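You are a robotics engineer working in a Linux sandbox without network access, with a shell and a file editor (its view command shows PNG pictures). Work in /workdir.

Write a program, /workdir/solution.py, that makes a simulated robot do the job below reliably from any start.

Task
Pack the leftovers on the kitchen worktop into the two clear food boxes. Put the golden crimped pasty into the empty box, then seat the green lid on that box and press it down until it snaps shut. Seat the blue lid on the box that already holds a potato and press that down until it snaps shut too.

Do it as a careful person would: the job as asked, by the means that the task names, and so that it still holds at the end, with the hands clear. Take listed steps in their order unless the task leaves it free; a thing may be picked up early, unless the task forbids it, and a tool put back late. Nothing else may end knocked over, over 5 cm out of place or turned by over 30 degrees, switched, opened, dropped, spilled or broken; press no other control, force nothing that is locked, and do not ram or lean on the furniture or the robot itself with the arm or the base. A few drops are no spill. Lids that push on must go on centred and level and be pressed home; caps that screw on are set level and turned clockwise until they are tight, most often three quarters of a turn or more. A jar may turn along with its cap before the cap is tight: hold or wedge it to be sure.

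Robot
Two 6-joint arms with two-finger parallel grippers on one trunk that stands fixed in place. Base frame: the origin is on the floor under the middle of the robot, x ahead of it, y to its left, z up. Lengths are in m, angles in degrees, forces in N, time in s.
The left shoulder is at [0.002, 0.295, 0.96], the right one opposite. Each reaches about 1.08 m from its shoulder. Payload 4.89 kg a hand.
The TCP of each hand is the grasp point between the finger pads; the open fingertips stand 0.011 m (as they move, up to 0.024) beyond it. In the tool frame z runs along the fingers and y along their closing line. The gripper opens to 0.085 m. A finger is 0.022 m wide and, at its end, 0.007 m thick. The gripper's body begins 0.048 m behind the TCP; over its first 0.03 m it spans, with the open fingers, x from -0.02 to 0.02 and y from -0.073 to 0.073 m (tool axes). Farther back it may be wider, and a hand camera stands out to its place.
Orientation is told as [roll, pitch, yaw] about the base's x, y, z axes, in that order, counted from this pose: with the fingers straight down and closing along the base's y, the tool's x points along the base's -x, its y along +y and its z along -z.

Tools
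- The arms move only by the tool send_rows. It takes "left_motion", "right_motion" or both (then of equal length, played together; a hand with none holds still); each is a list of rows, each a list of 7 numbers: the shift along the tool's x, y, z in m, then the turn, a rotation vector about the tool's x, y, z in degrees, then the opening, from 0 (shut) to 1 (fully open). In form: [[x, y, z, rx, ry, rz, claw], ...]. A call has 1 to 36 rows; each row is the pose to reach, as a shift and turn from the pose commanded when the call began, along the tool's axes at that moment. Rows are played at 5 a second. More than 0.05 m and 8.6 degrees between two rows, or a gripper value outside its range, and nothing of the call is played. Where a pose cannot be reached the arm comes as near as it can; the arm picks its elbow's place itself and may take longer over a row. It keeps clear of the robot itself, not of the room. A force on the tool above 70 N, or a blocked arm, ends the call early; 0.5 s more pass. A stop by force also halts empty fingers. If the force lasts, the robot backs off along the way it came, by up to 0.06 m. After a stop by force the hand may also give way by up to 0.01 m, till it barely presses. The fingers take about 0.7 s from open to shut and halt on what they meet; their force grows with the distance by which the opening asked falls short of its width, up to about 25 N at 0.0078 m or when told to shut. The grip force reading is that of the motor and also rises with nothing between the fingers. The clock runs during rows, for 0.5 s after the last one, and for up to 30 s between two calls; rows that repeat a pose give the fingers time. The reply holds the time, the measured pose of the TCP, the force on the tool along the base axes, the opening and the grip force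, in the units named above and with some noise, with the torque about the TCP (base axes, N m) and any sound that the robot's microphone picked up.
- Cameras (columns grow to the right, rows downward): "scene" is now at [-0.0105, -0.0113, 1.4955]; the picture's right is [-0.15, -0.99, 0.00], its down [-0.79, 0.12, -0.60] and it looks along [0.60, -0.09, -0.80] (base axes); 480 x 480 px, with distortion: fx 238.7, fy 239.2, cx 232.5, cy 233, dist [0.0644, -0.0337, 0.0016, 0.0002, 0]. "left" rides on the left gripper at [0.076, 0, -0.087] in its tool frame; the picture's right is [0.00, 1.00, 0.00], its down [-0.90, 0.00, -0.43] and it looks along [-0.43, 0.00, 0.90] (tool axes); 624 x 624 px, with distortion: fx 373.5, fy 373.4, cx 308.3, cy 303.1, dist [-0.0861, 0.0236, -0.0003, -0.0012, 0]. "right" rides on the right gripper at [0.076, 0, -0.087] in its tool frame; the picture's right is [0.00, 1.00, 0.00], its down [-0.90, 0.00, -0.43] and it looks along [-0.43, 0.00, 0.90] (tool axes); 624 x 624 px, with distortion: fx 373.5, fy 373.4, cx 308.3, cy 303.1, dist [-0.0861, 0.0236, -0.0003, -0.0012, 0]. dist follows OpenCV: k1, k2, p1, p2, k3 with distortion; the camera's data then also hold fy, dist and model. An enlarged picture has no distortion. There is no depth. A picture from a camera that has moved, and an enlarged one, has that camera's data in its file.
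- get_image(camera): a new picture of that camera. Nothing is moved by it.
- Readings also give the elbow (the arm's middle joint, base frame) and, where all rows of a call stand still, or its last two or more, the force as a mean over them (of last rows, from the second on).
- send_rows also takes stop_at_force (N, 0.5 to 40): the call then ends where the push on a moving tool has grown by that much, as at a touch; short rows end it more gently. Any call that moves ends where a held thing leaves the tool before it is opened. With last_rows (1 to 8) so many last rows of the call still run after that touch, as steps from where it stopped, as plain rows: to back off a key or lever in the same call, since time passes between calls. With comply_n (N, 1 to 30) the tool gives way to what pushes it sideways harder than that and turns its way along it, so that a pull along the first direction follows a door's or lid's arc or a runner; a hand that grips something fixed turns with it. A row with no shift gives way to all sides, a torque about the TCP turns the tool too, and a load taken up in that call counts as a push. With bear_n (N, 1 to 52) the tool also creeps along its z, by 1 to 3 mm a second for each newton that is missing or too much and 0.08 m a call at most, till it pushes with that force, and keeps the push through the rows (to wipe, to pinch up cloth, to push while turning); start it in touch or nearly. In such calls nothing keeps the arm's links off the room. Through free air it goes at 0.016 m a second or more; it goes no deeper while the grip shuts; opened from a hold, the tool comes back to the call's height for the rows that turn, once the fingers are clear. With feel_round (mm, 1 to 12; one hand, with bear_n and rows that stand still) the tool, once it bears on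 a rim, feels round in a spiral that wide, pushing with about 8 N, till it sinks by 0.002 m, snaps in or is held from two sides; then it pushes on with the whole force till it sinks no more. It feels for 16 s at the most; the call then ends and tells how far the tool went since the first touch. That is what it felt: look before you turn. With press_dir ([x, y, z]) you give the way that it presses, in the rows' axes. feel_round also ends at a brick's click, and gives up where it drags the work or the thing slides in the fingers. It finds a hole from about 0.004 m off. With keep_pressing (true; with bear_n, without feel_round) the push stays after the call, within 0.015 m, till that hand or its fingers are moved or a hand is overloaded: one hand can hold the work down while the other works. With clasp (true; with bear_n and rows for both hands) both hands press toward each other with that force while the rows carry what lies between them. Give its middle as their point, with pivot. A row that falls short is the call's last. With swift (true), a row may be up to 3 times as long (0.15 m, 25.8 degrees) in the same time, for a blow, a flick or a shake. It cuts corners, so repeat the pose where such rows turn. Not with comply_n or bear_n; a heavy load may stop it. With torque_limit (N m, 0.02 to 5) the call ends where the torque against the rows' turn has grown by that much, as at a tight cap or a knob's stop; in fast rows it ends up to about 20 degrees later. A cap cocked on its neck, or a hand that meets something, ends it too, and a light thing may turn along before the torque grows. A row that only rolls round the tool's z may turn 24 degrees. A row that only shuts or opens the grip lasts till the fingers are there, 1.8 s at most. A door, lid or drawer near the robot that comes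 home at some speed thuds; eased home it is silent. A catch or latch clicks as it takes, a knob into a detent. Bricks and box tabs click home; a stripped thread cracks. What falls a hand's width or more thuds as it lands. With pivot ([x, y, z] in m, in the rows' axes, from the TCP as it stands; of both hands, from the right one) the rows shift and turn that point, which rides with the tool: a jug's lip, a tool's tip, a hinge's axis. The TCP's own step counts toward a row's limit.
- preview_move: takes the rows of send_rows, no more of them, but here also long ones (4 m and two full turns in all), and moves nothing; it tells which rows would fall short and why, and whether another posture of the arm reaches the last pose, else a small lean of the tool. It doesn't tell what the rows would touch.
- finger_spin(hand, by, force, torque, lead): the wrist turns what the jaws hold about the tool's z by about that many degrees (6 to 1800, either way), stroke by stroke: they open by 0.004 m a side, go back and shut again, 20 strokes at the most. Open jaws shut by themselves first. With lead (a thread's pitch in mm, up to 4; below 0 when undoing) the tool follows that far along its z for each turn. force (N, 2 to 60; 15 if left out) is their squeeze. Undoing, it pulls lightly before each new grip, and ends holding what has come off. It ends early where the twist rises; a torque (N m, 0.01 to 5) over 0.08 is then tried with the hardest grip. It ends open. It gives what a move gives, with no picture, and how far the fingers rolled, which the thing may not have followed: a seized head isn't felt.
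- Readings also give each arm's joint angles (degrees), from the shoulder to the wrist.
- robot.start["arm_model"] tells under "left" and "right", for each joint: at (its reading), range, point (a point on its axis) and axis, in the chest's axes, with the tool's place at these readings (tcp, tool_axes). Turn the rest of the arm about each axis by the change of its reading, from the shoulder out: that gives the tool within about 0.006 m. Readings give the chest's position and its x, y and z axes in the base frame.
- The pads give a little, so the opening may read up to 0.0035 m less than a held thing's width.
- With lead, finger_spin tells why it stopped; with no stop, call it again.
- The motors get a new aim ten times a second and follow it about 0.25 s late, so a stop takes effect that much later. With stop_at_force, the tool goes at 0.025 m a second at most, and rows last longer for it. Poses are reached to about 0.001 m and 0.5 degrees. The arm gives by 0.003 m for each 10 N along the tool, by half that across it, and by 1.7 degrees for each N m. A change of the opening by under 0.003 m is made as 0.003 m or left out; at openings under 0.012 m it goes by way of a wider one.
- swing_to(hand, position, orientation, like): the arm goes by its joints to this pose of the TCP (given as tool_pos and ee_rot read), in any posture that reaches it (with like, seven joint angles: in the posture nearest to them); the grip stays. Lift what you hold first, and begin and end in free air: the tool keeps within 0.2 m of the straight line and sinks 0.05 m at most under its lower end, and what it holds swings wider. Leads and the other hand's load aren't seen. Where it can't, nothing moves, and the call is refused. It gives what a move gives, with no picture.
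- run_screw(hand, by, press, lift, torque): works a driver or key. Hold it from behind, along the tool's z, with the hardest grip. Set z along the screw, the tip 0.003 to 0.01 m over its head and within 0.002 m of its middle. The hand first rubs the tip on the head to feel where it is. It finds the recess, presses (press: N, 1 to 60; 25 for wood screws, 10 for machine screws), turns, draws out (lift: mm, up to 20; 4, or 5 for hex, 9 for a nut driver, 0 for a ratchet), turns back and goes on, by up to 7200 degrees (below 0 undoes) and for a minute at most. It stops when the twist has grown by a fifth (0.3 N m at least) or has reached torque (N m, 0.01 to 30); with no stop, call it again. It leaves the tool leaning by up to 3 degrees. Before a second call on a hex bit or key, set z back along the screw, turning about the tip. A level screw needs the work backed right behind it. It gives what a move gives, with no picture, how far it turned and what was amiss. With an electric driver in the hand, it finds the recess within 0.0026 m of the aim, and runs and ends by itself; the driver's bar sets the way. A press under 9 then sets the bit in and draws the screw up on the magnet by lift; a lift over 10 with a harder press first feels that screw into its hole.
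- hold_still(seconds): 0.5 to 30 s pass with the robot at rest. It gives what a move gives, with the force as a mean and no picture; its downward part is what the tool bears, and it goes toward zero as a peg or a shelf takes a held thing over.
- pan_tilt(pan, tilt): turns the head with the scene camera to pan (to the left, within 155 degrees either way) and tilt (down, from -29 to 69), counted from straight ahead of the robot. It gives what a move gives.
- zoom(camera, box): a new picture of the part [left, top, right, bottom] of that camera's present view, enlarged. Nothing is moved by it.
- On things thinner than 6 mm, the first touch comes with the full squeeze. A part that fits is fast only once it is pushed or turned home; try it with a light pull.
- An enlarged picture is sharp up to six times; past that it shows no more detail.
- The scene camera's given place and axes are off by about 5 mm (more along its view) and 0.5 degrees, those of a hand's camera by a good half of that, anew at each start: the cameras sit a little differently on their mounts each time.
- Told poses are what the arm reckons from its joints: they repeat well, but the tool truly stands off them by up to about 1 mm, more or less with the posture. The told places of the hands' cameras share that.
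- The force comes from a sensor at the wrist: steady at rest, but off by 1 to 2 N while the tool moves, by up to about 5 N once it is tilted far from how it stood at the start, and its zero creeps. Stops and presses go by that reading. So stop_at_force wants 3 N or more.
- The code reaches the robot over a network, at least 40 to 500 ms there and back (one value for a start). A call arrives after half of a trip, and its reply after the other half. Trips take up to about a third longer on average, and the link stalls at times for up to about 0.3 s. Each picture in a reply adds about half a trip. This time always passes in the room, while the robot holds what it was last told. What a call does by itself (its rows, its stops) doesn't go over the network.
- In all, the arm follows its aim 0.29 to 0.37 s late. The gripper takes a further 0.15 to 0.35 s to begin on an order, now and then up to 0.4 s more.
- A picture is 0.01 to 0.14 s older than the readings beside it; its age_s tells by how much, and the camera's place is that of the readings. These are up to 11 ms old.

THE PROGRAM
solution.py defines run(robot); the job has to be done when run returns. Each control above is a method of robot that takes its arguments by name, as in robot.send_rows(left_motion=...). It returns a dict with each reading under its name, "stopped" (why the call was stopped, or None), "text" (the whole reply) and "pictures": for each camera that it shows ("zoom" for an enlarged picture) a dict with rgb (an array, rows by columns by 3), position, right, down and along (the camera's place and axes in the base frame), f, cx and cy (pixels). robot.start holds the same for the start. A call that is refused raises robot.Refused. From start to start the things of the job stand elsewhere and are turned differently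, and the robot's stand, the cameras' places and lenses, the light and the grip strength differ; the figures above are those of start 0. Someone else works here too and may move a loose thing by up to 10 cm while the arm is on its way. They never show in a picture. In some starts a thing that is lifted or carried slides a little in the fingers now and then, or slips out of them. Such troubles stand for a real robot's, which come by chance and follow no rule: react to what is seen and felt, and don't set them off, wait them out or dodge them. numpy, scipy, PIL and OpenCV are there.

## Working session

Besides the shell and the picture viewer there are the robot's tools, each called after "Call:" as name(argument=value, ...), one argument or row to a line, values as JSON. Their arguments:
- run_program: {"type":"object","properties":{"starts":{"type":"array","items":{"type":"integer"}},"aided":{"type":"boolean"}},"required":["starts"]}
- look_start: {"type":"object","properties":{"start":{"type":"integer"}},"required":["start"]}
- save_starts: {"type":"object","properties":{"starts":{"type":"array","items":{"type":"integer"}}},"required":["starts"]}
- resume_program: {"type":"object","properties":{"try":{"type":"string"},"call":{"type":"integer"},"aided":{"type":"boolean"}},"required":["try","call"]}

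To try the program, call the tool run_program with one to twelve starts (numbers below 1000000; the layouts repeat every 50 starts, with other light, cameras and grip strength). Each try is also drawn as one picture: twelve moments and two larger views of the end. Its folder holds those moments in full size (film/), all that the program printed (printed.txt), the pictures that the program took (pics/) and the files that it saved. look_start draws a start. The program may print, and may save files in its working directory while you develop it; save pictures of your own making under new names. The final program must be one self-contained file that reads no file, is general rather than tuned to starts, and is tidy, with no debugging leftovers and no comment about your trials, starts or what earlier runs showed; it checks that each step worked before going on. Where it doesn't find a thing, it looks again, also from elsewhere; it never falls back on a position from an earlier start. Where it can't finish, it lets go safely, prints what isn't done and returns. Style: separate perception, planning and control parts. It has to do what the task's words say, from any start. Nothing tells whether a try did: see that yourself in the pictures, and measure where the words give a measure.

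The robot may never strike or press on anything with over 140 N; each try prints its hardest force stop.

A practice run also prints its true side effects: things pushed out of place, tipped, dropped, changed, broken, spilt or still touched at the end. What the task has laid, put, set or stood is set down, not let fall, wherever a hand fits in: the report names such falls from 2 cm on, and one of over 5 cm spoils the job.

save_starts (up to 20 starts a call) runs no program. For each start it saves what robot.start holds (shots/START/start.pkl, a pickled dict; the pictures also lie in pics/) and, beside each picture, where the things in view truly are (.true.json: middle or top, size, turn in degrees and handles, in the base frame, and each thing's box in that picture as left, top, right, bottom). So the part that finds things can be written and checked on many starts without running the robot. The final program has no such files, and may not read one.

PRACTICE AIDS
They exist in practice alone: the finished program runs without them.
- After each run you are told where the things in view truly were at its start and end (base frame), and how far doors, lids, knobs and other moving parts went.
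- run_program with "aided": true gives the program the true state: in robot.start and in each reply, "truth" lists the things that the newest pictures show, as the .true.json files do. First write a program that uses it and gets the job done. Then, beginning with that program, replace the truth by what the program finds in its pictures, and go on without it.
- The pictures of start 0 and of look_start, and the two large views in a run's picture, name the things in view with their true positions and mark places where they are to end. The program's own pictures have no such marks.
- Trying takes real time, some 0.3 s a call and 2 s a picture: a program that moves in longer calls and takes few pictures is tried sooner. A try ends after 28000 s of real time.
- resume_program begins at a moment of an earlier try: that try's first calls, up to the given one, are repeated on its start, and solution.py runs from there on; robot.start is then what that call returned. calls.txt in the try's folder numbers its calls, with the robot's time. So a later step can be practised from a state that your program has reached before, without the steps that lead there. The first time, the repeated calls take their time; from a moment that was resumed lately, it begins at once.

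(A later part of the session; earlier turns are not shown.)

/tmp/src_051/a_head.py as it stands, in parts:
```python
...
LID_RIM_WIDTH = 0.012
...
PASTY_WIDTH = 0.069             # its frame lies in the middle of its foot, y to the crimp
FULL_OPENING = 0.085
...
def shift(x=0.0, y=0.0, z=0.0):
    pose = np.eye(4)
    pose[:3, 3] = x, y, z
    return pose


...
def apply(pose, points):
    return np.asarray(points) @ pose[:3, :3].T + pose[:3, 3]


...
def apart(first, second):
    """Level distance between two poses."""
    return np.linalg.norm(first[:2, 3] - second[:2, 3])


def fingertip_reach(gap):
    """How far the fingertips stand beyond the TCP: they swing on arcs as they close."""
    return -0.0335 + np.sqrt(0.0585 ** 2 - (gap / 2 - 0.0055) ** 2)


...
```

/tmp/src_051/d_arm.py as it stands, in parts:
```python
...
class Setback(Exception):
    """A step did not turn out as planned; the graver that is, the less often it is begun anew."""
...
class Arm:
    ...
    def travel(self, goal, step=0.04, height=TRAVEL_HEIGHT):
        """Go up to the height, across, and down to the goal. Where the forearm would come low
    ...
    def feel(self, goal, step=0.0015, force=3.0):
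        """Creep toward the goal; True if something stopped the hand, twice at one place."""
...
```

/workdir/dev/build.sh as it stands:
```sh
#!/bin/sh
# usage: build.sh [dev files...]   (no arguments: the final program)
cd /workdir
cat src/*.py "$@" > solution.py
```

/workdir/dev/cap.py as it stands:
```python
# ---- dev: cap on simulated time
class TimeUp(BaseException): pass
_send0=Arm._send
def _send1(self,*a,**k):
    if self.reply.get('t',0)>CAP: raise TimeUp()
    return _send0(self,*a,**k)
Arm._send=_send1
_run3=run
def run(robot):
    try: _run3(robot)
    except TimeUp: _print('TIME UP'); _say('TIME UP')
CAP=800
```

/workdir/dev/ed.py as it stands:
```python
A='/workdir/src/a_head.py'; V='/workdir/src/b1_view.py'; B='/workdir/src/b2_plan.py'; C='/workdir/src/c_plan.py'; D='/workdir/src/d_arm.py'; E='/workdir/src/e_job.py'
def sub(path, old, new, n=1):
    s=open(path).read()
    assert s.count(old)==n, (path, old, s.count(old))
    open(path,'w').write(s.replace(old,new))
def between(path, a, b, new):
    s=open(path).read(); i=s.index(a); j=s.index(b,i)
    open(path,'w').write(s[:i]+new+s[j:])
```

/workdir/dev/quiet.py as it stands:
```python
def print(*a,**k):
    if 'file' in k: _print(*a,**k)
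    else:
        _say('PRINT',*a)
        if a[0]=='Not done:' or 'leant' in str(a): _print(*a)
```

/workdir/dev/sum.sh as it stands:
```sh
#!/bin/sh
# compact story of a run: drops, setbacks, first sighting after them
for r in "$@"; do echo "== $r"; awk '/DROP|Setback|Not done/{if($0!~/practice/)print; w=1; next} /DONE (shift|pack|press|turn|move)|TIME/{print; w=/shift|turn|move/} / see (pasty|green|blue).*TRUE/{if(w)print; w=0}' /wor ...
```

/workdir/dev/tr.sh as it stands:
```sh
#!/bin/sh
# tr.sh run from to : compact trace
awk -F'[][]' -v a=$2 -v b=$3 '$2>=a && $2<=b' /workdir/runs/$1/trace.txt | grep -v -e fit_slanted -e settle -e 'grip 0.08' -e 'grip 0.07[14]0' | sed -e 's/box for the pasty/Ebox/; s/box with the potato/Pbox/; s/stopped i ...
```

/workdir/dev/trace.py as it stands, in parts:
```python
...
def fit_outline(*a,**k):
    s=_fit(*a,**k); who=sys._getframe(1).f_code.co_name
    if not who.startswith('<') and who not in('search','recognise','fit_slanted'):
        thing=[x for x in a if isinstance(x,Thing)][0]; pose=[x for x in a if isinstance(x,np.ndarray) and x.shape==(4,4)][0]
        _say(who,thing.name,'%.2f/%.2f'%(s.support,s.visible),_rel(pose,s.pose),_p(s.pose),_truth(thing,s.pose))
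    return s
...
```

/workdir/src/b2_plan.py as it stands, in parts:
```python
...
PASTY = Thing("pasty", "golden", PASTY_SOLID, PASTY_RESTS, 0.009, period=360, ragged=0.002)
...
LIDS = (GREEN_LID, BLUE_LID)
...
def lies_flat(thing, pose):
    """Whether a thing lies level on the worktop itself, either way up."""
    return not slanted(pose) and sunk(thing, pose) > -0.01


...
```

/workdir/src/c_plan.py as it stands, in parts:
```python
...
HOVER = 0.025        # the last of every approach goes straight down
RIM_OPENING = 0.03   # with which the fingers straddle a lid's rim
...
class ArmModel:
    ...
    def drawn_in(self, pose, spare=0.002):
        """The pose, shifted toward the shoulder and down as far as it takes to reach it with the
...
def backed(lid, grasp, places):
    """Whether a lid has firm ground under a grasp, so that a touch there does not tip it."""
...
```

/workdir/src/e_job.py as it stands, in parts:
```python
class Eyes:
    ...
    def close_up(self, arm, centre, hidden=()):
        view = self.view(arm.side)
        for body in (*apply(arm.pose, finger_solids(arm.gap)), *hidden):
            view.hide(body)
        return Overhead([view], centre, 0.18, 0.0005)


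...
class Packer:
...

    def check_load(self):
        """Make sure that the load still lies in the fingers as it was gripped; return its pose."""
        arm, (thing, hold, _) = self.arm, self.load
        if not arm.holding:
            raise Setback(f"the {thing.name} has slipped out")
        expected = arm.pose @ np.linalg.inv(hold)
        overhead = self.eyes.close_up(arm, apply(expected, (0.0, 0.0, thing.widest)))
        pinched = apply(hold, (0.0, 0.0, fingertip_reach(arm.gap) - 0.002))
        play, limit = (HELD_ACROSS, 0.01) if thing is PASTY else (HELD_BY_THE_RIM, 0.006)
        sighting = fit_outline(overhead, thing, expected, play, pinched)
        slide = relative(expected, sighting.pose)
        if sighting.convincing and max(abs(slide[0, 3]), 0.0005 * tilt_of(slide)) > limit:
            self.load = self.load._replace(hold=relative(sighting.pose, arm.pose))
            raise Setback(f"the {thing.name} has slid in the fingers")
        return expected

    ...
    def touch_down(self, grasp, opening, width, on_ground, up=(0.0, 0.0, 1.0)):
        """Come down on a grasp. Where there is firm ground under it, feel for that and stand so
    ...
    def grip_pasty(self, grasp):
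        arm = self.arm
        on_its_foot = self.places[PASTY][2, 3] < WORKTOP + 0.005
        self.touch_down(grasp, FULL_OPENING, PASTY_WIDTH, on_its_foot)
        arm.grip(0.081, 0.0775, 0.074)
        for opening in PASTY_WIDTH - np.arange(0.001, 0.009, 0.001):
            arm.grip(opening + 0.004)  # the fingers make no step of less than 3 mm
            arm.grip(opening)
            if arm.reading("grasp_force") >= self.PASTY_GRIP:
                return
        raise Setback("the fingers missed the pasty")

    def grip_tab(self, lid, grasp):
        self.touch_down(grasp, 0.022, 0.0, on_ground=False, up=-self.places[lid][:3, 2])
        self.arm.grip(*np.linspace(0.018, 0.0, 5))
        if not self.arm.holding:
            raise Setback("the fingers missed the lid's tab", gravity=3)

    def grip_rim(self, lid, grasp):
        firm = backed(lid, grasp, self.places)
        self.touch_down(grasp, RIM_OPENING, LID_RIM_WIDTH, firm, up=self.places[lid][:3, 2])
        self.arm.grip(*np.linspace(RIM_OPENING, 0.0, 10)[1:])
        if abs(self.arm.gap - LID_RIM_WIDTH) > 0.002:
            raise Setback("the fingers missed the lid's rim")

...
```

Call:
run_program(
  starts=[2,4,6,53,55,62,65,69,70,80,81,34],
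  aided=true,
)

```text
start 2: the program ran to its end; ended at 305 s after 140 calls; force stops 0; side effects: none; picture: runs/053_start2/film.png
truly, at the start (base frame, m): pasty middle [0.831, 0.144, 0.947], turned 78.0 degrees; food box middle [0.655, 0.049, 0.96], turned -118.0 degrees; food box middle [0.512, 0.144, 0.96], turned -92.0 degrees; lid middle [0.529, 0.313, 0.948], turned -92.0 degrees; pressure cooker lid catch middle [0.716, 0.616, 1.181], slid to 0.0 (shut 0.0, open 0.02); lid middle [0.488, -0.196, 0.948], turned -92.0 degrees; baking potato middle [0.711, 0.356, 0.954], turned -92.0 degrees; baking potato middle [0.512, 0.144, 0.959], turned -92.0 degrees; pressure cooker stop button middle [0.74, 0.599, 0.995], slid to -0.0 (shut 0.0, open 0.003); pressure cooker start button middle [0.71, 0.646, 0.995], slid to -0.0 (shut 0.0, open 0.003); saucepan lid middle [0.677, -0.402, 1.045], turned -152.0 degrees; saucepan middle [0.604, -0.441, 0.979], turned -152.0 degrees; dial middle [0.889, 0.299, 0.978], turned to 0.0 degrees (shut 0.0, open 355.0)
truly, at the end (base frame, m): pasty middle [0.654, 0.056, 0.963], turned 65.0 degrees; food box middle [0.656, 0.05, 0.96], turned -118.0 degrees; food box middle [0.517, 0.143, 0.96], turned -92.0 degrees; third cooker-side wall cupboard cupboard door middle [0.741, -0.223, 1.678], turned to 0.0 degrees (shut 0.0, open 94.0)
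truly, parts that move: pressure cooker lid catch slides from 0 (shut) to 20 (open) mm: 0 at the start, 0 to 0 on the way, 0 at the end; pressure cooker stop button slides from 0 (shut) to 3 (open) mm: -0 at the start, -0 to -0 on the way, -0 at the end; pressure cooker start button slides from 0 (shut) to 3 (open) mm: -0 at the start, -0 to -0 on the way, -0 at the end; dial turns from 0 (shut) to 355 (open) degrees: 0 at the start, 0 to 0 on the way, 0 at the end; third cooker-side wall cupboard cupboard door turns from 0 (shut) to 94 (open) degrees: 0 at the start, 0 to 0 on the way, 0 at the end; top north units drawer slides from 0 (shut) to 475 (open) mm: 0 at the start, 0 to 0 on the way, 0 at the end; second north units drawer slides from 0 (shut) to 475 (open) mm: 0 at the start, 0 to 0 on the way, 0 at the end

start 4: the program ran to its end; ended at 388 s after 157 calls; force stops 0; side effects: none; picture: runs/053_start4/film.png
truly, at the start (base frame, m): pasty middle [0.919, -0.053, 0.947], turned 17.0 degrees; food box middle [0.734, 0.015, 0.96], turned 162.0 degrees; food box middle [0.502, 0.104, 0.96], turned -93.0 degrees; lid middle [0.475, -0.235, 0.948], turned -93.0 degrees; baking potato middle [0.502, 0.104, 0.959], turned -93.0 degrees; saucepan lid middle [0.662, -0.444, 1.045], turned -153.0 degrees; lid middle [0.521, 0.273, 0.948], turned -93.0 degrees; saucepan middle [0.588, -0.481, 0.979], turned -153.0 degrees
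truly, at the end (base frame, m): pasty middle [0.736, 0.021, 0.966], turned -19.0 degrees; food box middle [0.737, 0.019, 0.96], turned 162.0 degrees; food box middle [0.506, 0.103, 0.96], turned -93.0 degrees; third cooker-side wall cupboard cupboard door middle [0.728, -0.265, 1.678], turned to 0.0 degrees (shut 0.0, open 94.0)
truly, parts that move: third cooker-side wall cupboard cupboard door turns from 0 (shut) to 94 (open) degrees: 0 at the start, 0 to 0 on the way, 0 at the end; top north units drawer slides from 0 (shut) to 475 (open) mm: 0 at the start, 0 to 0 on the way, 0 at the end; dial turns from 0 (shut) to 355 (open) degrees: 0 at the start, 0 to 0 on the way, 0 at the end; second north units drawer slides from 0 (shut) to 475 (open) mm: 0 at the start, 0 to 0 on the way, 0 at the end; pressure cooker stop button slides from 0 (shut) to 3 (open) mm: -0 at the start, -0 to -0 on the way, -0 at the end; pressure cooker lid catch slides from 0 (shut) to 20 (open) mm: 0 at the start, 0 to 0 on the way, 0 at the end; pressure cooker start button slides from 0 (shut) to 3 (open) mm: -0 at the start, -0 to -0 on the way, -0 at the end

start 6: the program ran to its end; ended at 330 s after 147 calls; force stops 0; side effects: none; picture: runs/053_start6/film.png
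truly, at the start (base frame, m): pasty middle [0.667, 0.193, 0.947], turned 66.0 degrees; food box middle [0.778, -0.051, 0.96], turned -85.0 degrees; food box middle [0.508, 0.165, 0.96], turned -91.0 degrees; baking potato middle [0.508, 0.165, 0.959], turned -91.0 degrees; lid middle [0.494, -0.175, 0.948], turned -91.0 degrees; lid middle [0.52, 0.335, 0.948], turned -91.0 degrees
truly, at the end (base frame, m): pasty middle [0.781, -0.055, 0.962], turned 91.0 degrees; food box middle [0.786, -0.052, 0.96], turned -85.0 degrees; food box middle [0.512, 0.164, 0.96], turned -91.0 degrees; third cooker-side wall cupboard cupboard door middle [0.747, -0.195, 1.678], turned to 0.0 degrees (shut 0.0, open 94.0)
truly, parts that move: third cooker-side wall cupboard cupboard door turns from 0 (shut) to 94 (open) degrees: 0 at the start, 0 to 0 on the way, 0 at the end; top north units drawer slides from 0 (shut) to 475 (open) mm: 0 at the start, 0 to 0 on the way, 0 at the end; dial turns from 0 (shut) to 355 (open) degrees: 0 at the start, 0 to 0 on the way, 0 at the end; second north units drawer slides from 0 (shut) to 475 (open) mm: 0 at the start, 0 to 0 on the way, 0 at the end; pressure cooker stop button slides from 0 (shut) to 3 (open) mm: -0 at the start, -0 to -0 on the way, -0 at the end; pressure cooker lid claw slides from 0 (shut) to 20 (open) mm: 0 at the start, 0 to 0 on the way, 0 at the end; third north units drawer slides from 0 (shut) to 475 (open) mm: 0 at the start, 0 to 0 on the way, 0 at the end; pressure cooker lid catch slides from 0 (shut) to 20 (open) mm: 0 at the start, 0 to 0 on the way, 0 at the end

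start 53: the program ran to its end; ended at 303 s after 133 calls; force stops 0; side effects: none; picture: runs/053_start53/film.png
truly, at the start (base frame, m): pasty middle [0.887, 0.083, 0.947], turned 47.0 degrees; food box middle [0.697, -0.105, 0.96], turned -28.0 degrees; food box middle [0.521, 0.19, 0.96], turned -87.0 degrees; baking potato middle [0.521, 0.19, 0.959], turned -87.0 degrees; lid middle [0.526, -0.15, 0.948], turned -87.0 degrees; lid middle [0.523, 0.36, 0.948], turned -87.0 degrees
truly, at the end (base frame, m): food box middle [0.692, -0.112, 0.96], turned -29.0 degrees; food box middle [0.525, 0.19, 0.96], turned -88.0 degrees
truly, parts that move: top north units drawer slides from 0 (shut) to 475 (open) mm: 0 at the start, 0 to 0 on the way, 0 at the end; dial turns from 0 (shut) to 355 (open) degrees: 0 at the start, 0 to 0 on the way, 0 at the end; second north units drawer slides from 0 (shut) to 475 (open) mm: 0 at the start, 0 to 0 on the way, 0 at the end; pressure cooker stop button slides from 0 (shut) to 3 (open) mm: -0 at the start, -0 to -0 on the way, -0 at the end; pressure cooker lid catch slides from 0 (shut) to 20 (open) mm: 0 at the start, 0 to 0 on the way, 0 at the end; pressure cooker start button slides from 0 (shut) to 3 (open) mm: -0 at the start, -0 to -0 on the way, -0 at the end

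start 55: the program ran to its end; ended at 284 s after 135 calls; force stops 0; side effects: none; picture: runs/053_start55/film.png
truly, at the start (base frame, m): pasty middle [0.847, 0.034, 0.947], turned 132.0 degrees; food box middle [0.621, -0.19, 0.96], turned 163.0 degrees; food box middle [0.461, 0.142, 0.96], turned -91.0 degrees; baking potato middle [0.461, 0.142, 0.959], turned -91.0 degrees; lid middle [0.475, 0.312, 0.948], turned -91.0 degrees; lid middle [0.443, -0.198, 0.948], turned -91.0 degrees; baking potato middle [0.656, 0.357, 0.954], turned -91.0 degrees
truly, at the end (base frame, m): pasty middle [0.617, -0.188, 0.962], turned 167.0 degrees; food box middle [0.622, -0.184, 0.96], turned 163.0 degrees; food box middle [0.464, 0.142, 0.96], turned -91.0 degrees; third cooker-side wall cupboard cupboard door middle [0.696, -0.221, 1.678], turned to 0.0 degrees (shut 0.0, open 94.0); second cooker-side wall cupboard cupboard door middle [0.704, 0.125, 1.678], turned to 0.0 degrees (shut 0.0, open 94.0)
truly, parts that move: second cooker-side wall cupboard cupboard door turns from 0 (shut) to 94 (open) degrees: 0 at the start, 0 to 0 on the way, 0 at the end; third cooker-side wall cupboard cupboard door turns from 0 (shut) to 94 (open) degrees: 0 at the start, 0 to 0 on the way, 0 at the end; top north units drawer slides from 0 (shut) to 475 (open) mm: 0 at the start, 0 to 0 on the way, 0 at the end; dial turns from 0 (shut) to 355 (open) degrees: 0 at the start, 0 to 0 on the way, 0 at the end; second north units drawer slides from 0 (shut) to 475 (open) mm: 0 at the start, 0 to 0 on the way, 0 at the end; pressure cooker stop button slides from 0 (shut) to 3 (open) mm: -0 at the start, -0 to -0 on the way, -0 at the end; pressure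 cooker lid catch slides from 0 (shut) to 20 (open) mm: 0 at the start, 0 to 0 on the way, 0 at the end; pressure cooker start button slides from 0 (shut) to 3 (open) mm: -0 at the start, -0 to -0 on the way, -0 at the end

start 62: the program ran to its end; ended at 522 s after 218 calls; force stops 0; side effects: none; picture: runs/053_start62/film.png
truly, at the start (base frame, m): pasty middle [0.771, 0.072, 0.947], turned -174.0 degrees; food box middle [0.747, -0.213, 0.96], turned -31.0 degrees; food box middle [0.531, 0.094, 0.96], turned -93.0 degrees; baking potato middle [0.531, 0.094, 0.959], turned -93.0 degrees; lid middle [0.551, 0.263, 0.948], turned -93.0 degrees; lid middle [0.502, -0.245, 0.948], turned -93.0 degrees; baking potato middle [0.733, 0.303, 0.954], turned -93.0 degrees; saucepan lid middle [0.688, -0.454, 1.045], turned -153.0 degrees
truly, at the end (base frame, m): food box middle [0.751, -0.207, 0.96], turned -30.0 degrees; food box middle [0.534, 0.092, 0.96], turned -93.0 degrees
truly, parts that move: top north units drawer slides from 0 (shut) to 475 (open) mm: 0 at the start, 0 to 0 on the way, 0 at the end; dial turns from 0 (shut) to 355 (open) degrees: 0 at the start, 0 to 0 on the way, 0 at the end; second north units drawer slides from 0 (shut) to 475 (open) mm: 0 at the start, 0 to 0 on the way, 0 at the end; pressure cooker stop button slides from 0 (shut) to 3 (open) mm: -0 at the start, -0 to -0 on the way, -0 at the end; third north units drawer slides from 0 (shut) to 475 (open) mm: 0 at the start, 0 to 0 on the way, 0 at the end; pressure cooker lid catch slides from 0 (shut) to 20 (open) mm: 0 at the start, 0 to 0 on the way, 0 at the end; pressure cooker start button slides from 0 (shut) to 3 (open) mm: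 -0 at the start, -0 to -0 on the way, -0 at the end

start 65: the program ran to its end; ended at 394 s after 190 calls; force stops 0; side effects: none; picture: runs/053_start65/film.png
truly, at the start (base frame, m): pasty middle [0.88, 0.008, 0.947], turned 76.0 degrees; food box middle [0.754, -0.238, 0.96], turned -31.0 degrees; food box middle [0.509, 0.041, 0.96], turned -96.0 degrees; baking potato middle [0.509, 0.041, 0.959], turned -96.0 degrees; lid middle [0.536, 0.209, 0.948], turned -96.0 degrees; lid middle [0.465, -0.296, 0.948], turned -96.0 degrees; saucepan lid middle [0.642, -0.513, 1.045], turned -156.0 degrees
truly, at the end (base frame, m): pasty middle [0.752, -0.251, 0.963], turned 158.0 degrees; food box middle [0.754, -0.247, 0.96], turned -28.0 degrees; food box middle [0.513, 0.041, 0.96], turned -96.0 degrees; third cooker-side wall cupboard cupboard door middle [0.716, -0.338, 1.678], turned to 0.0 degrees (shut 0.0, open 94.0)
truly, parts that move: third cooker-side wall cupboard cupboard door turns from 0 (shut) to 94 (open) degrees: 0 at the start, 0 to 0 on the way, 0 at the end; top north units drawer slides from 0 (shut) to 475 (open) mm: 0 at the start, 0 to 0 on the way, 0 at the end; dial turns from 0 (shut) to 355 (open) degrees: 0 at the start, 0 to 0 on the way, 0 at the end; second north units drawer slides from 0 (shut) to 475 (open) mm: 0 at the start, 0 to 0 on the way, 0 at the end; pressure cooker stop button slides from 0 (shut) to 3 (open) mm: -0 at the start, -0 to -0 on the way, -0 at the end; pressure cooker lid catch slides from 0 (shut) to 20 (open) mm: 0 at the start, 0 to 0 on the way, 0 at the end; pressure cooker start button slides from 0 (shut) to 3 (open) mm: -0 at the start, -0 to -0 on the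 way, -0 at the end

start 69: the program ran to its end; ended at 325 s after 150 calls; force stops 0; side effects: none; picture: runs/053_start69/film.png
truly, at the start (base frame, m): pasty middle [0.679, -0.009, 0.947], turned 80.0 degrees; food box middle [0.569, -0.041, 0.96], turned -91.0 degrees; food box middle [0.501, 0.14, 0.96], turned -91.0 degrees; lid middle [0.513, 0.31, 0.948], turned -91.0 degrees; lid middle [0.487, -0.2, 0.948], turned -91.0 degrees; baking potato middle [0.501, 0.14, 0.959], turned -91.0 degrees; saucepan lid middle [0.681, -0.401, 1.045], turned -151.0 degrees; saucepan middle [0.609, -0.442, 0.979], turned -151.0 degrees; baking potato middle [0.694, 0.357, 0.954], turned -91.0 degrees; pressure cooker lid catch middle [0.692, 0.618, 1.181], slid to 0.0 (shut 0.0, open 0.02); pressure cooker stop button middle [0.717, 0.601, 0.995], slid to -0.0 (shut 0.0, open 0.003)
truly, at the end (base frame, m): pasty middle [0.559, -0.043, 0.962], turned 85.0 degrees; food box middle [0.564, -0.043, 0.96], turned -90.0 degrees; food box middle [0.505, 0.139, 0.96], turned -91.0 degrees; third cooker-side wall cupboard cupboard door middle [0.74, -0.22, 1.678], turned to 0.0 degrees (shut 0.0, open 94.0)
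truly, parts that move: pressure cooker lid catch slides from 0 (shut) to 20 (open) mm: 0 at the start, 0 to 0 on the way, 0 at the end; pressure cooker stop button slides from 0 (shut) to 3 (open) mm: -0 at the start, -0 to -0 on the way, -0 at the end; third cooker-side wall cupboard cupboard door turns from 0 (shut) to 94 (open) degrees: 0 at the start, 0 to 0 on the way, 0 at the end; top north units drawer slides from 0 (shut) to 475 (open) mm: 0 at the start, 0 to 0 on the way, 0 at the end; dial turns from 0 (shut) to 355 (open) degrees: 0 at the start, 0 to 0 on the way, 0 at the end; second north units drawer slides from 0 (shut) to 475 (open) mm: 0 at the start, 0 to 0 on the way, 0 at the end; third north units drawer slides from 0 (shut) to 475 (open) mm: 0 at the start, 0 to 0 on the way, 0 at the end; pressure cooker start button slides from 0 (shut) to 3 (open) mm: -0 at the start, -0 to -0 on the way, -0 at the end

start 70: the program ran to its end; ended at 293 s after 125 calls; force stops 0; side effects: none; picture: runs/053_start70/film.png
truly, at the start (base frame, m): pasty middle [0.74, 0.003, 0.947], turned -149.0 degrees; food box middle [0.597, -0.01, 0.96], turned -88.0 degrees; food box middle [0.521, 0.168, 0.96], turned -88.0 degrees; lid middle [0.526, 0.338, 0.948], turned -88.0 degrees; baking potato middle [0.521, 0.168, 0.959], turned -88.0 degrees; baking potato middle [0.704, 0.394, 0.954], turned -88.0 degrees; lid middle [0.522, -0.172, 0.948], turned -88.0 degrees; pressure cooker lid catch middle [0.691, 0.654, 1.181], slid to 0.0 (shut 0.0, open 0.02); dial middle [0.886, 0.35, 0.978], turned to 0.0 degrees (shut 0.0, open 355.0); kitchen timer middle [0.886, 0.35, 0.947], turned -88.0 degrees; top north units drawer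 middle [0.683, 0.17, 0.805], slid to 0.0 (shut 0.0, open 0.475)
truly, at the end (base frame, m): pasty middle [0.6, 0.019, 0.962], turned -84.0 degrees; food box middle [0.594, 0.02, 0.96], turned -89.0 degrees; food box middle [0.526, 0.168, 0.96], turned -89.0 degrees
truly, parts that move: pressure cooker lid catch slides from 0 (shut) to 20 (open) mm: 0 at the start, 0 to 0 on the way, 0 at the end; dial turns from 0 (shut) to 355 (open) degrees: 0 at the start, 0 to 0 on the way, 0 at the end; top north units drawer slides from 0 (shut) to 475 (open) mm: 0 at the start, 0 to 0 on the way, 0 at the end; second north units drawer slides from 0 (shut) to 475 (open) mm: 0 at the start, 0 to 0 on the way, 0 at the end; pressure cooker stop button slides from 0 (shut) to 3 (open) mm: -0 at the start, -0 to -0 on the way, -0 at the end; pressure cooker start button slides from 0 (shut) to 3 (open) mm: -0 at the start, -0 to -0 on the way, -0 at the end

start 80: the program ran to its end; ended at 338 s after 152 calls; force stops 0; side effects: none; picture: runs/053_start80/film.png
truly, at the start (base frame, m): pasty middle [0.953, 0.174, 0.947], turned -125.0 degrees; food box middle [0.705, -0.113, 0.96], turned 158.0 degrees; food box middle [0.515, 0.171, 0.96], turned -88.0 degrees; lid middle [0.518, -0.169, 0.948], turned -88.0 degrees; baking potato middle [0.515, 0.171, 0.959], turned -88.0 degrees; saucepan lid middle [0.723, -0.36, 1.045], turned -148.0 degrees; lid middle [0.519, 0.341, 0.948], turned -88.0 degrees; saucepan middle [0.652, -0.404, 0.979], turned -148.0 degrees
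truly, at the end (base frame, m): pasty middle [0.692, -0.182, 0.962], turned 162.0 degrees; food box middle [0.694, -0.177, 0.96], turned 158.0 degrees; food box middle [0.519, 0.171, 0.96], turned -88.0 degrees
truly, parts that move: top north units drawer slides from 0 (shut) to 475 (open) mm: 0 at the start, 0 to 0 on the way, 0 at the end; dial turns from 0 (shut) to 355 (open) degrees: 0 at the start, 0 to 0 on the way, 0 at the end; second north units drawer slides from 0 (shut) to 475 (open) mm: 0 at the start, 0 to 0 on the way, 0 at the end; pressure cooker stop button slides from 0 (shut) to 3 (open) mm: -0 at the start, -0 to -0 on the way, -0 at the end; pressure cooker lid catch slides from 0 (shut) to 20 (open) mm: 0 at the start, 0 to 0 on the way, 0 at the end; pressure cooker start button slides from 0 (shut) to 3 (open) mm: -0 at the start, -0 to -0 on the way, -0 at the end

start 81: the program ran to its end; ended at 315 s after 126 calls; force stops 0; side effects: none; picture: runs/053_start81/film.png
truly, at the start (base frame, m): pasty middle [0.817, -0.256, 0.947], turned 158.0 degrees; food box middle [0.591, -0.145, 0.96], turned 1.0 degrees; food box middle [0.495, 0.043, 0.96], turned -94.0 degrees; lid middle [0.458, -0.295, 0.948], turned -94.0 degrees; baking potato middle [0.495, 0.043, 0.959], turned -94.0 degrees; lid middle [0.518, 0.212, 0.948], turned -94.0 degrees; saucepan lid middle [0.639, -0.509, 1.045], turned -154.0 degrees
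truly, at the end (base frame, m): food box middle [0.553, -0.091, 0.96], turned 5.0 degrees; food box middle [0.5, 0.043, 0.96], turned -94.0 degrees; third cooker-side wall cupboard cupboard door middle [0.71, -0.332, 1.678], turned to 0.0 degrees (shut 0.0, open 94.0)
truly, parts that move: third cooker-side wall cupboard cupboard door turns from 0 (shut) to 94 (open) degrees: 0 at the start, 0 to 0 on the way, 0 at the end; top north units drawer slides from 0 (shut) to 475 (open) mm: 0 at the start, 0 to 0 on the way, 0 at the end; dial turns from 0 (shut) to 355 (open) degrees: 0 at the start, 0 to 0 on the way, 0 at the end; second north units drawer slides from 0 (shut) to 475 (open) mm: 0 at the start, 0 to 0 on the way, 0 at the end; pressure cooker stop button slides from 0 (shut) to 3 (open) mm: -0 at the start, -0 to -0 on the way, -0 at the end; pressure cooker lid catch slides from 0 (shut) to 20 (open) mm: 0 at the start, 0 to 0 on the way, 0 at the end; pressure cooker start button slides from 0 (shut) to 3 (open) mm: -0 at the start, -0 to -0 on the way, -0 at the end

start 34: the program ran to its end; ended at 359 s after 150 calls; force stops 0; side effects: none; picture: runs/053_start34/film.png
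truly, at the start (base frame, m): pasty middle [0.691, -0.09, 0.947], turned -15.0 degrees; food box middle [0.676, 0.078, 0.96], turned -90.0 degrees; food box middle [0.508, 0.079, 0.96], turned -94.0 degrees; lid middle [0.474, -0.259, 0.948], turned -94.0 degrees; lid middle [0.53, 0.248, 0.948], turned -94.0 degrees; baking potato middle [0.508, 0.079, 0.959], turned -94.0 degrees; saucepan lid middle [0.657, -0.471, 1.045], turned -154.0 degrees; baking potato middle [0.714, 0.285, 0.954], turned -94.0 degrees
truly, at the end (base frame, m): pasty middle [0.669, 0.08, 0.963], turned 89.0 degrees; food box middle [0.675, 0.079, 0.96], turned -90.0 degrees; food box middle [0.513, 0.079, 0.96], turned -94.0 degrees; third cooker-side wall cupboard cupboard door middle [0.726, -0.295, 1.678], turned to 0.0 degrees (shut 0.0, open 94.0)
truly, parts that move: third cooker-side wall cupboard cupboard door turns from 0 (shut) to 94 (open) degrees: 0 at the start, 0 to 0 on the way, 0 at the end; top north units drawer slides from 0 (shut) to 475 (open) mm: 0 at the start, 0 to 0 on the way, 0 at the end; dial turns from 0 (shut) to 355 (open) degrees: 0 at the start, 0 to 0 on the way, 0 at the end; second north units drawer slides from 0 (shut) to 475 (open) mm: 0 at the start, 0 to 0 on the way, 0 at the end; pressure cooker stop button slides from 0 (shut) to 3 (open) mm: -0 at the start, -0 to -0 on the way, -0 at the end; pressure cooker lid catch slides from 0 (shut) to 20 (open) mm: 0 at the start, 0 to 0 on the way, 0 at the end; pressure cooker start button slides from 0 (shut) to 3 (open) mm: -0 at the start, -0 to -0 on the way, -0 at the end
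```

```bash
cd /workdir; N=30 dev/sum.sh $(ls runs | grep ^053) | grep -v "DONE pack"; grep -h "\] press" runs/053*/trace.txt | sed 's/.*F //' | tr '\n' ' '
```

```text
== 053_start2
[79] DONE press_lid left lean 0
[98]  3 (left hand): the held thing left the tool
[102] see blue lid 1.00/1.00 [1.0047 y87.9 t9.7] TRUE [0.509, 0.144, 0.996] y-92.0 t9
[138] DONE press_lid left lean 0
== 053_start34
[31]  5 (right hand): the held thing left the tool
[36] see pasty 0.41/0.50 [0.9300 y-57.1 t0.0] TRUE [0.692, -0.088, 0.947] y-20.0 t0
[110] DONE press_lid left lean 1
[148] DONE press_lid left lean 0
== 053_start4
[56]  4 (right hand): the held thing left the tool
[63] see green lid 0.95/1.00 [0.9570 y86.8 t0.0] TRUE [0.472, -0.235, 0.948] y-93.0 t0
[74]  6 (right hand): the held thing left the tool
[80] see green lid 0.97/1.00 [0.9570 y99.5 t0.0] TRUE [0.553, -0.182, 0.948] y-80.0 t0
[114] DONE press_lid right lean 0
[155] DONE press_lid right lean 0
== 053_start53
[94] DONE press_lid left lean 1
[131] DONE press_lid left lean 0
== 053_start55
[92] DONE press_lid right lean 0
[133] DONE press_lid right lean 0
== 053_start6
[23] the fingers did not come down where they should
[27] see pasty 0.36/0.50 [0.9602 y119.9 t43.3] TRUE [0.73, 0.221, 0.947] y66.0 t0
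[104] DONE press_lid left lean 10
[145] DONE press_lid left lean 1
== 053_start62
[45]  7 (right hand): the held thing left the tool
[50] see pasty 0.15/0.39 [0.9630 y0.0 t180.0] TRUE [0.772, 0.071, 0.947] y-174.0 t0
[87]  5 (right hand): the held thing left the tool
[93] see green lid 0.45/0.45 [0.9570 y97.1 t0.0] TRUE [0.504, -0.242, 0.948] y-83.0 t0
[132] DONE press_lid right lean 0
[147]  8 (right hand): the held thing left the tool
[151] see blue lid 0.86/0.91 [0.9300 y0.0 t180.0] TRUE [0.698, 0.111, 0.938] y-81.0 t180
[163] DONE turn_over right lean 0
[166] see blue lid 1.00/1.00 [0.9300 y0.0 t180.0] TRUE [0.725, -0.025, 0.938] y-15.0 t180
[177] DONE turn_over left lean 52
[180] see blue lid 1.00/1.00 [0.9570 y2.8 t0.0] TRUE [0.722, -0.057, 0.948] y3.0 t0
[216] DONE press_lid left lean 0
== 053_start65
[34]  8 (right hand): the held thing left the tool
[38] see pasty 0.77/1.00 [0.9300 y135.0 t0.0] TRUE [0.673, -0.147, 0.947] y135.0 t0
[86]  1 (right hand): the held thing left the tool
[90] see green lid 1.00/1.00 [1.0042 y151.9 t10.1] TRUE [0.751, -0.252, 0.995] y-28.0 t10
[129] DONE press_lid right lean 1
[144]  4 (right hand): the held thing left the tool
[150] see blue lid 0.70/0.70 [0.9570 y85.9 t0.0] TRUE [0.518, 0.215, 0.948] y-94.0 t0
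[188] DONE press_lid right lean 0
== 053_start69
[43] DONE shift_free left lean 0
[46] see pasty 0.95/1.00 [0.9300 y73.7 t0.0] TRUE [0.673, 0.029, 0.947] y74.0 t0
[109] DONE press_lid left lean 1
[148] DONE press_lid left lean 0
== 053_start70
[84] DONE press_lid left lean 0
[123] DONE press_lid left lean 0
== 053_start80
[34] DONE shift_free left lean 30
[37] see pasty 0.94/1.00 [0.9300 y-140.6 t0.0] TRUE [0.925, 0.253, 0.947] y-141.0 t0
[109] DONE press_lid right lean 0
[150] DONE press_lid right lean 0
== 053_start81
[82] DONE press_lid right lean 1
[124] DONE press_lid right lean 0
[-3.4  2.7 26.2] [-3.6  1.6 23.1] [-1.7  1.9 24.7] [-2.7  1.  17.8] [-3.1 -2.9 28.7] [-2.  -2.4 19.4] [-1.5  0.8 29.1] [-2.5  0.7 22.5] [-2.9 -1.2 15.3] [-3.3 -2.  21. ] [ 1.   1.6 18.1] [-4.1  2.5 23.2] [-2.6 -0.8 24.8] [-5.1  3.2 28.7] [-3.1 -0.8 30.9] [-2.6 -2.5 21.2] [ 0.8  1.7 20.5] [-2.8  1.3 24. ] [-3.7  2.6 27.3] [-1.5  2.5 22.6] [-5.  -2.  32.3] [-2.1 -2.9 19.7] [-0.9 -2.2 22.8] [-2.7 -2.7 22.4] 
```

```bash
cd /workdir; dev/tr.sh 053_start6 18 32; sed -n 172,262p src/e_job.py
```

```text
[19] see pasty 0.98/1.00 [0.6670 0.1928 y66.1] TRUE [0.667, 0.193, 0.947] y66.0 t0
[21] feel False [ 0.2 -0.1  0.6] z 0.9674 gap 0.0852 g 0.0
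[23] feel True [-0.1  0.  24.2] z 0.9580 gap 0.0852 g 0.1
[23] PRINT Setback: the fingers did not come down where they should
[25] DONE set_down right lean 0
[27] see Ebox 0.97/1.00 [0.7778 -0.0505 y95.5] TRUE [0.778, -0.051, 0.96] y-85.0 t0
[27] see pasty 0.36/0.50 [0.7743 -0.1714 0.9602 y119.9 t43.3] TRUE [0.73, 0.221, 0.947] y66.0 t0
[29] see pasty 0.89/1.00 [0.7305 0.2212 y66.1] TRUE [0.73, 0.221, 0.947] y66.0 t0
    def pasty_is_packed(self):
        sighting = recognise(self.inspect(PASTY_BOX), PASTY, PASTY.rests, self.places)
        overhang = outside_box(apply(sighting.pose, PASTY.solid), self.places[PASTY_BOX]).max()
        return sighting.support > 0.55 and overhang < 0.008

    # ---- carrying

    def pick_up(self, thing, box):
        """Measure a thing and lift it in a hold that suits its box."""
        for _ in range(8):
            self.inspect(thing)
            place, transfer = self.places[thing], self.transfer(thing, box)
            if thing not in self.homes or lies_flat(thing, place):
                self.homes[thing] = place
            home = laid_flat(thing, place, self.homes[thing])
            if transfer.side == self.arm.side:
                self.lift(thing, transfer.grasp, home)
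                return
            if transfer.side:
                self.use(transfer.side)
            elif thing in LIDS and overturned(place):
                self.turn_over(thing)
            elif thing in LIDS and not lies_flat(thing, place):
                spot, carry = plan_laying(self.models, thing, home, self.places, self.arm.side)
                self.move_lid(thing, spot, carry)
            else:
                self.shift_free(thing, box)
        raise Setback(f"the {thing.name} cannot be gripped where it lies", gravity=10)

    def lift(self, thing, grasp, refuge):
        """Grip a thing, raise it, and bring it level if it lay aslant."""
        arm, place = self.arm, self.places[thing]
        if thing is PASTY:
            self.grip_pasty(grasp)
        elif overturned(place):
            self.grip_tab(thing, grasp)
        else:
            self.grip_rim(thing, grasp)
        self.load = Load(thing, relative(place, at_height(grasp, arm.pose[2, 3])), refuge)
        arm.rise()
        if slanted(place):
            level = laid_flat(thing, place, place) @ self.load.hold
            over = shift(*arm.pose[:3, 3] - level[:3, 3]) @ level
            arm.travel(arm.model.drawn_in(at_height(over, TRAVEL_HEIGHT)), step=0.01)
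        if not arm.holding:
            raise Setback(f"the {thing.name} did not come along")

    def move_lid(self, lid, spot, carry):
        """Lay a lid down at a spot where it is easier to handle."""
        if not carry.side:
            raise Setback(f"the {lid.name} cannot be moved from where it lies", gravity=10)
        self.use(carry.side)
        self.lift(lid, carry.grasp, spot)
        self.set_down()

    def shift_free(self, thing, box):
        stroke = plan_stroke(self.models, thing, box, self.places, self.arm.side)
        if not stroke.side:
            raise Setback(f"the {thing.name} can neither be gripped nor shifted", gravity=10)
        self.use(stroke.side)
        arm, ahead = self.arm, stroke.way / np.linalg.norm(stroke.way)
        self.touch_down(stroke.start, stroke.opening, stroke.opening, on_ground=thing in LIDS)
        arm.feel(shift(*stroke.way + 0.01 * ahead) @ arm.pose, step=0.003, force=6.0)
        arm.move(shift(*-0.005 * ahead) @ arm.pose)
        arm.rise()
        self.places[thing] = shift(*stroke.way) @ self.places[thing]

    def turn_over(self, lid):
        """Right a lid that lies on its back, if there is room for that where it lies."""
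        turning = plan_turn(self.models, lid, self.places, self.worktop, 0.01)
        if not turning.side:
            spot, carry = plan_clearing(self.models, lid, self.places, self.worktop, self.arm.side)
            self.move_lid(lid, spot, carry)
            return
        self.use(turning.side)
        self.grip_tab(lid, turning.grasp)
        tools = self.places[lid] @ turning_over(lid, turning.hold, 25) @ turning.hold
        self.arm.move(*tools)
        self.arm.grip(0.005, 0.01, 0.015)
        self.arm.move(tools[-1] @ shift(z=-0.07), step=0.004)

    def touch_down(self, grasp, opening, width, on_ground, up=(0.0, 0.0, 1.0)):
        """Come down on a grasp. Where there is firm ground under it, feel for that and stand so
        that the fingers just clear it as they close to the width."""
        arm, up = self.arm, np.asarray(up)
        contact = grasp @ shift(z=on_ground * (fingertip_reach(width) - fingertip_reach(opening)))
        arm.opening = opening
        arm.travel(arm.model.drawn_in(shift(*(HOVER + 0.015) * up) @ contact))
        if not arm.feel(shift(*HOVER * up) @ contact):
            arm.feel(shift(*-(0.008 if on_ground else 0.0005) * up) @ contact)
        error = (arm.pose - contact)[:3, 3] @ up
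```

```bash
cd /workdir/dev; python3 - <<'EOF'
from ed import *
sub(E,'''    def check_load(self):''','''    def check_unmoved(self, thing):
        """Make sure from just above that a thing still lies where it was measured."""
        place = self.places[thing]
        overhead = self.eyes.close_up(self.arm, apply(place, (0.0, 0.0, thing.widest)))
        sighting = fit_outline(overhead, thing, place)
        astray = sighting.agreement < 0.45 or apart(sighting.pose, place) > 0.006
        if astray and sighting.visible > 0.4:
            raise Setback(f"the {thing.name} has been moved")

    def check_load(self):''')
between(E,'    def touch_down(','        if not arm.feel(shift(*HOVER * up)','''    def touch_down(self, thing, grasp, opening, width, on_ground):
        """Come down on a grasp. Where there is firm ground under it, feel for that and stand so
        that the fingers just clear it as they close to the width."""
        arm, place = self.arm, self.places[thing]
        up = np.array([0.0, 0.0, 1.0]) if thing is PASTY else np.sign(place[2, 2]) * place[:3, 2]
        contact = grasp @ shift(z=on_ground * (fingertip_reach(width) - fingertip_reach(opening)))
        arm.opening = opening
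        arm.travel(arm.model.drawn_in(shift(*(HOVER + 0.015) * up) @ contact))
        if lies_flat(thing, place):
            self.check_unmoved(thing)
''')
sub(E,"self.touch_down(stroke.start, stroke.opening, stroke.opening, on_ground=thing in LIDS)","self.touch_down(thing, stroke.start, stroke.opening, stroke.opening,\n                        on_ground=thing in LIDS)")
sub(E,"self.touch_down(grasp, FULL_OPENING, PASTY_WIDTH, on_its_foot)","self.touch_down(PASTY, grasp, FULL_OPENING, PASTY_WIDTH, on_its_foot)")
sub(E,"self.touch_down(grasp, 0.022, 0.0, on_ground=False, up=-self.places[lid][:3, 2])","self.touch_down(lid, grasp, 0.022, 0.0, on_ground=False)")
sub(E,'''        firm = backed(lid, grasp, self.places)
        self.touch_down(grasp, RIM_OPENING, LID_RIM_WIDTH, firm, up=self.places[lid][:3, 2])
''','''        self.touch_down(lid, grasp, RIM_OPENING, LID_RIM_WIDTH, backed(lid, grasp, self.places))
''')
EOF
cd ..; dev/build.sh dev/rec.py dev/trace.py dev/quiet.py dev/cap.py; python3 -c "import solution"; awk 'length>100{print FILENAME": "FNR": "length}' src/*.py
```

```text
(no output)
```

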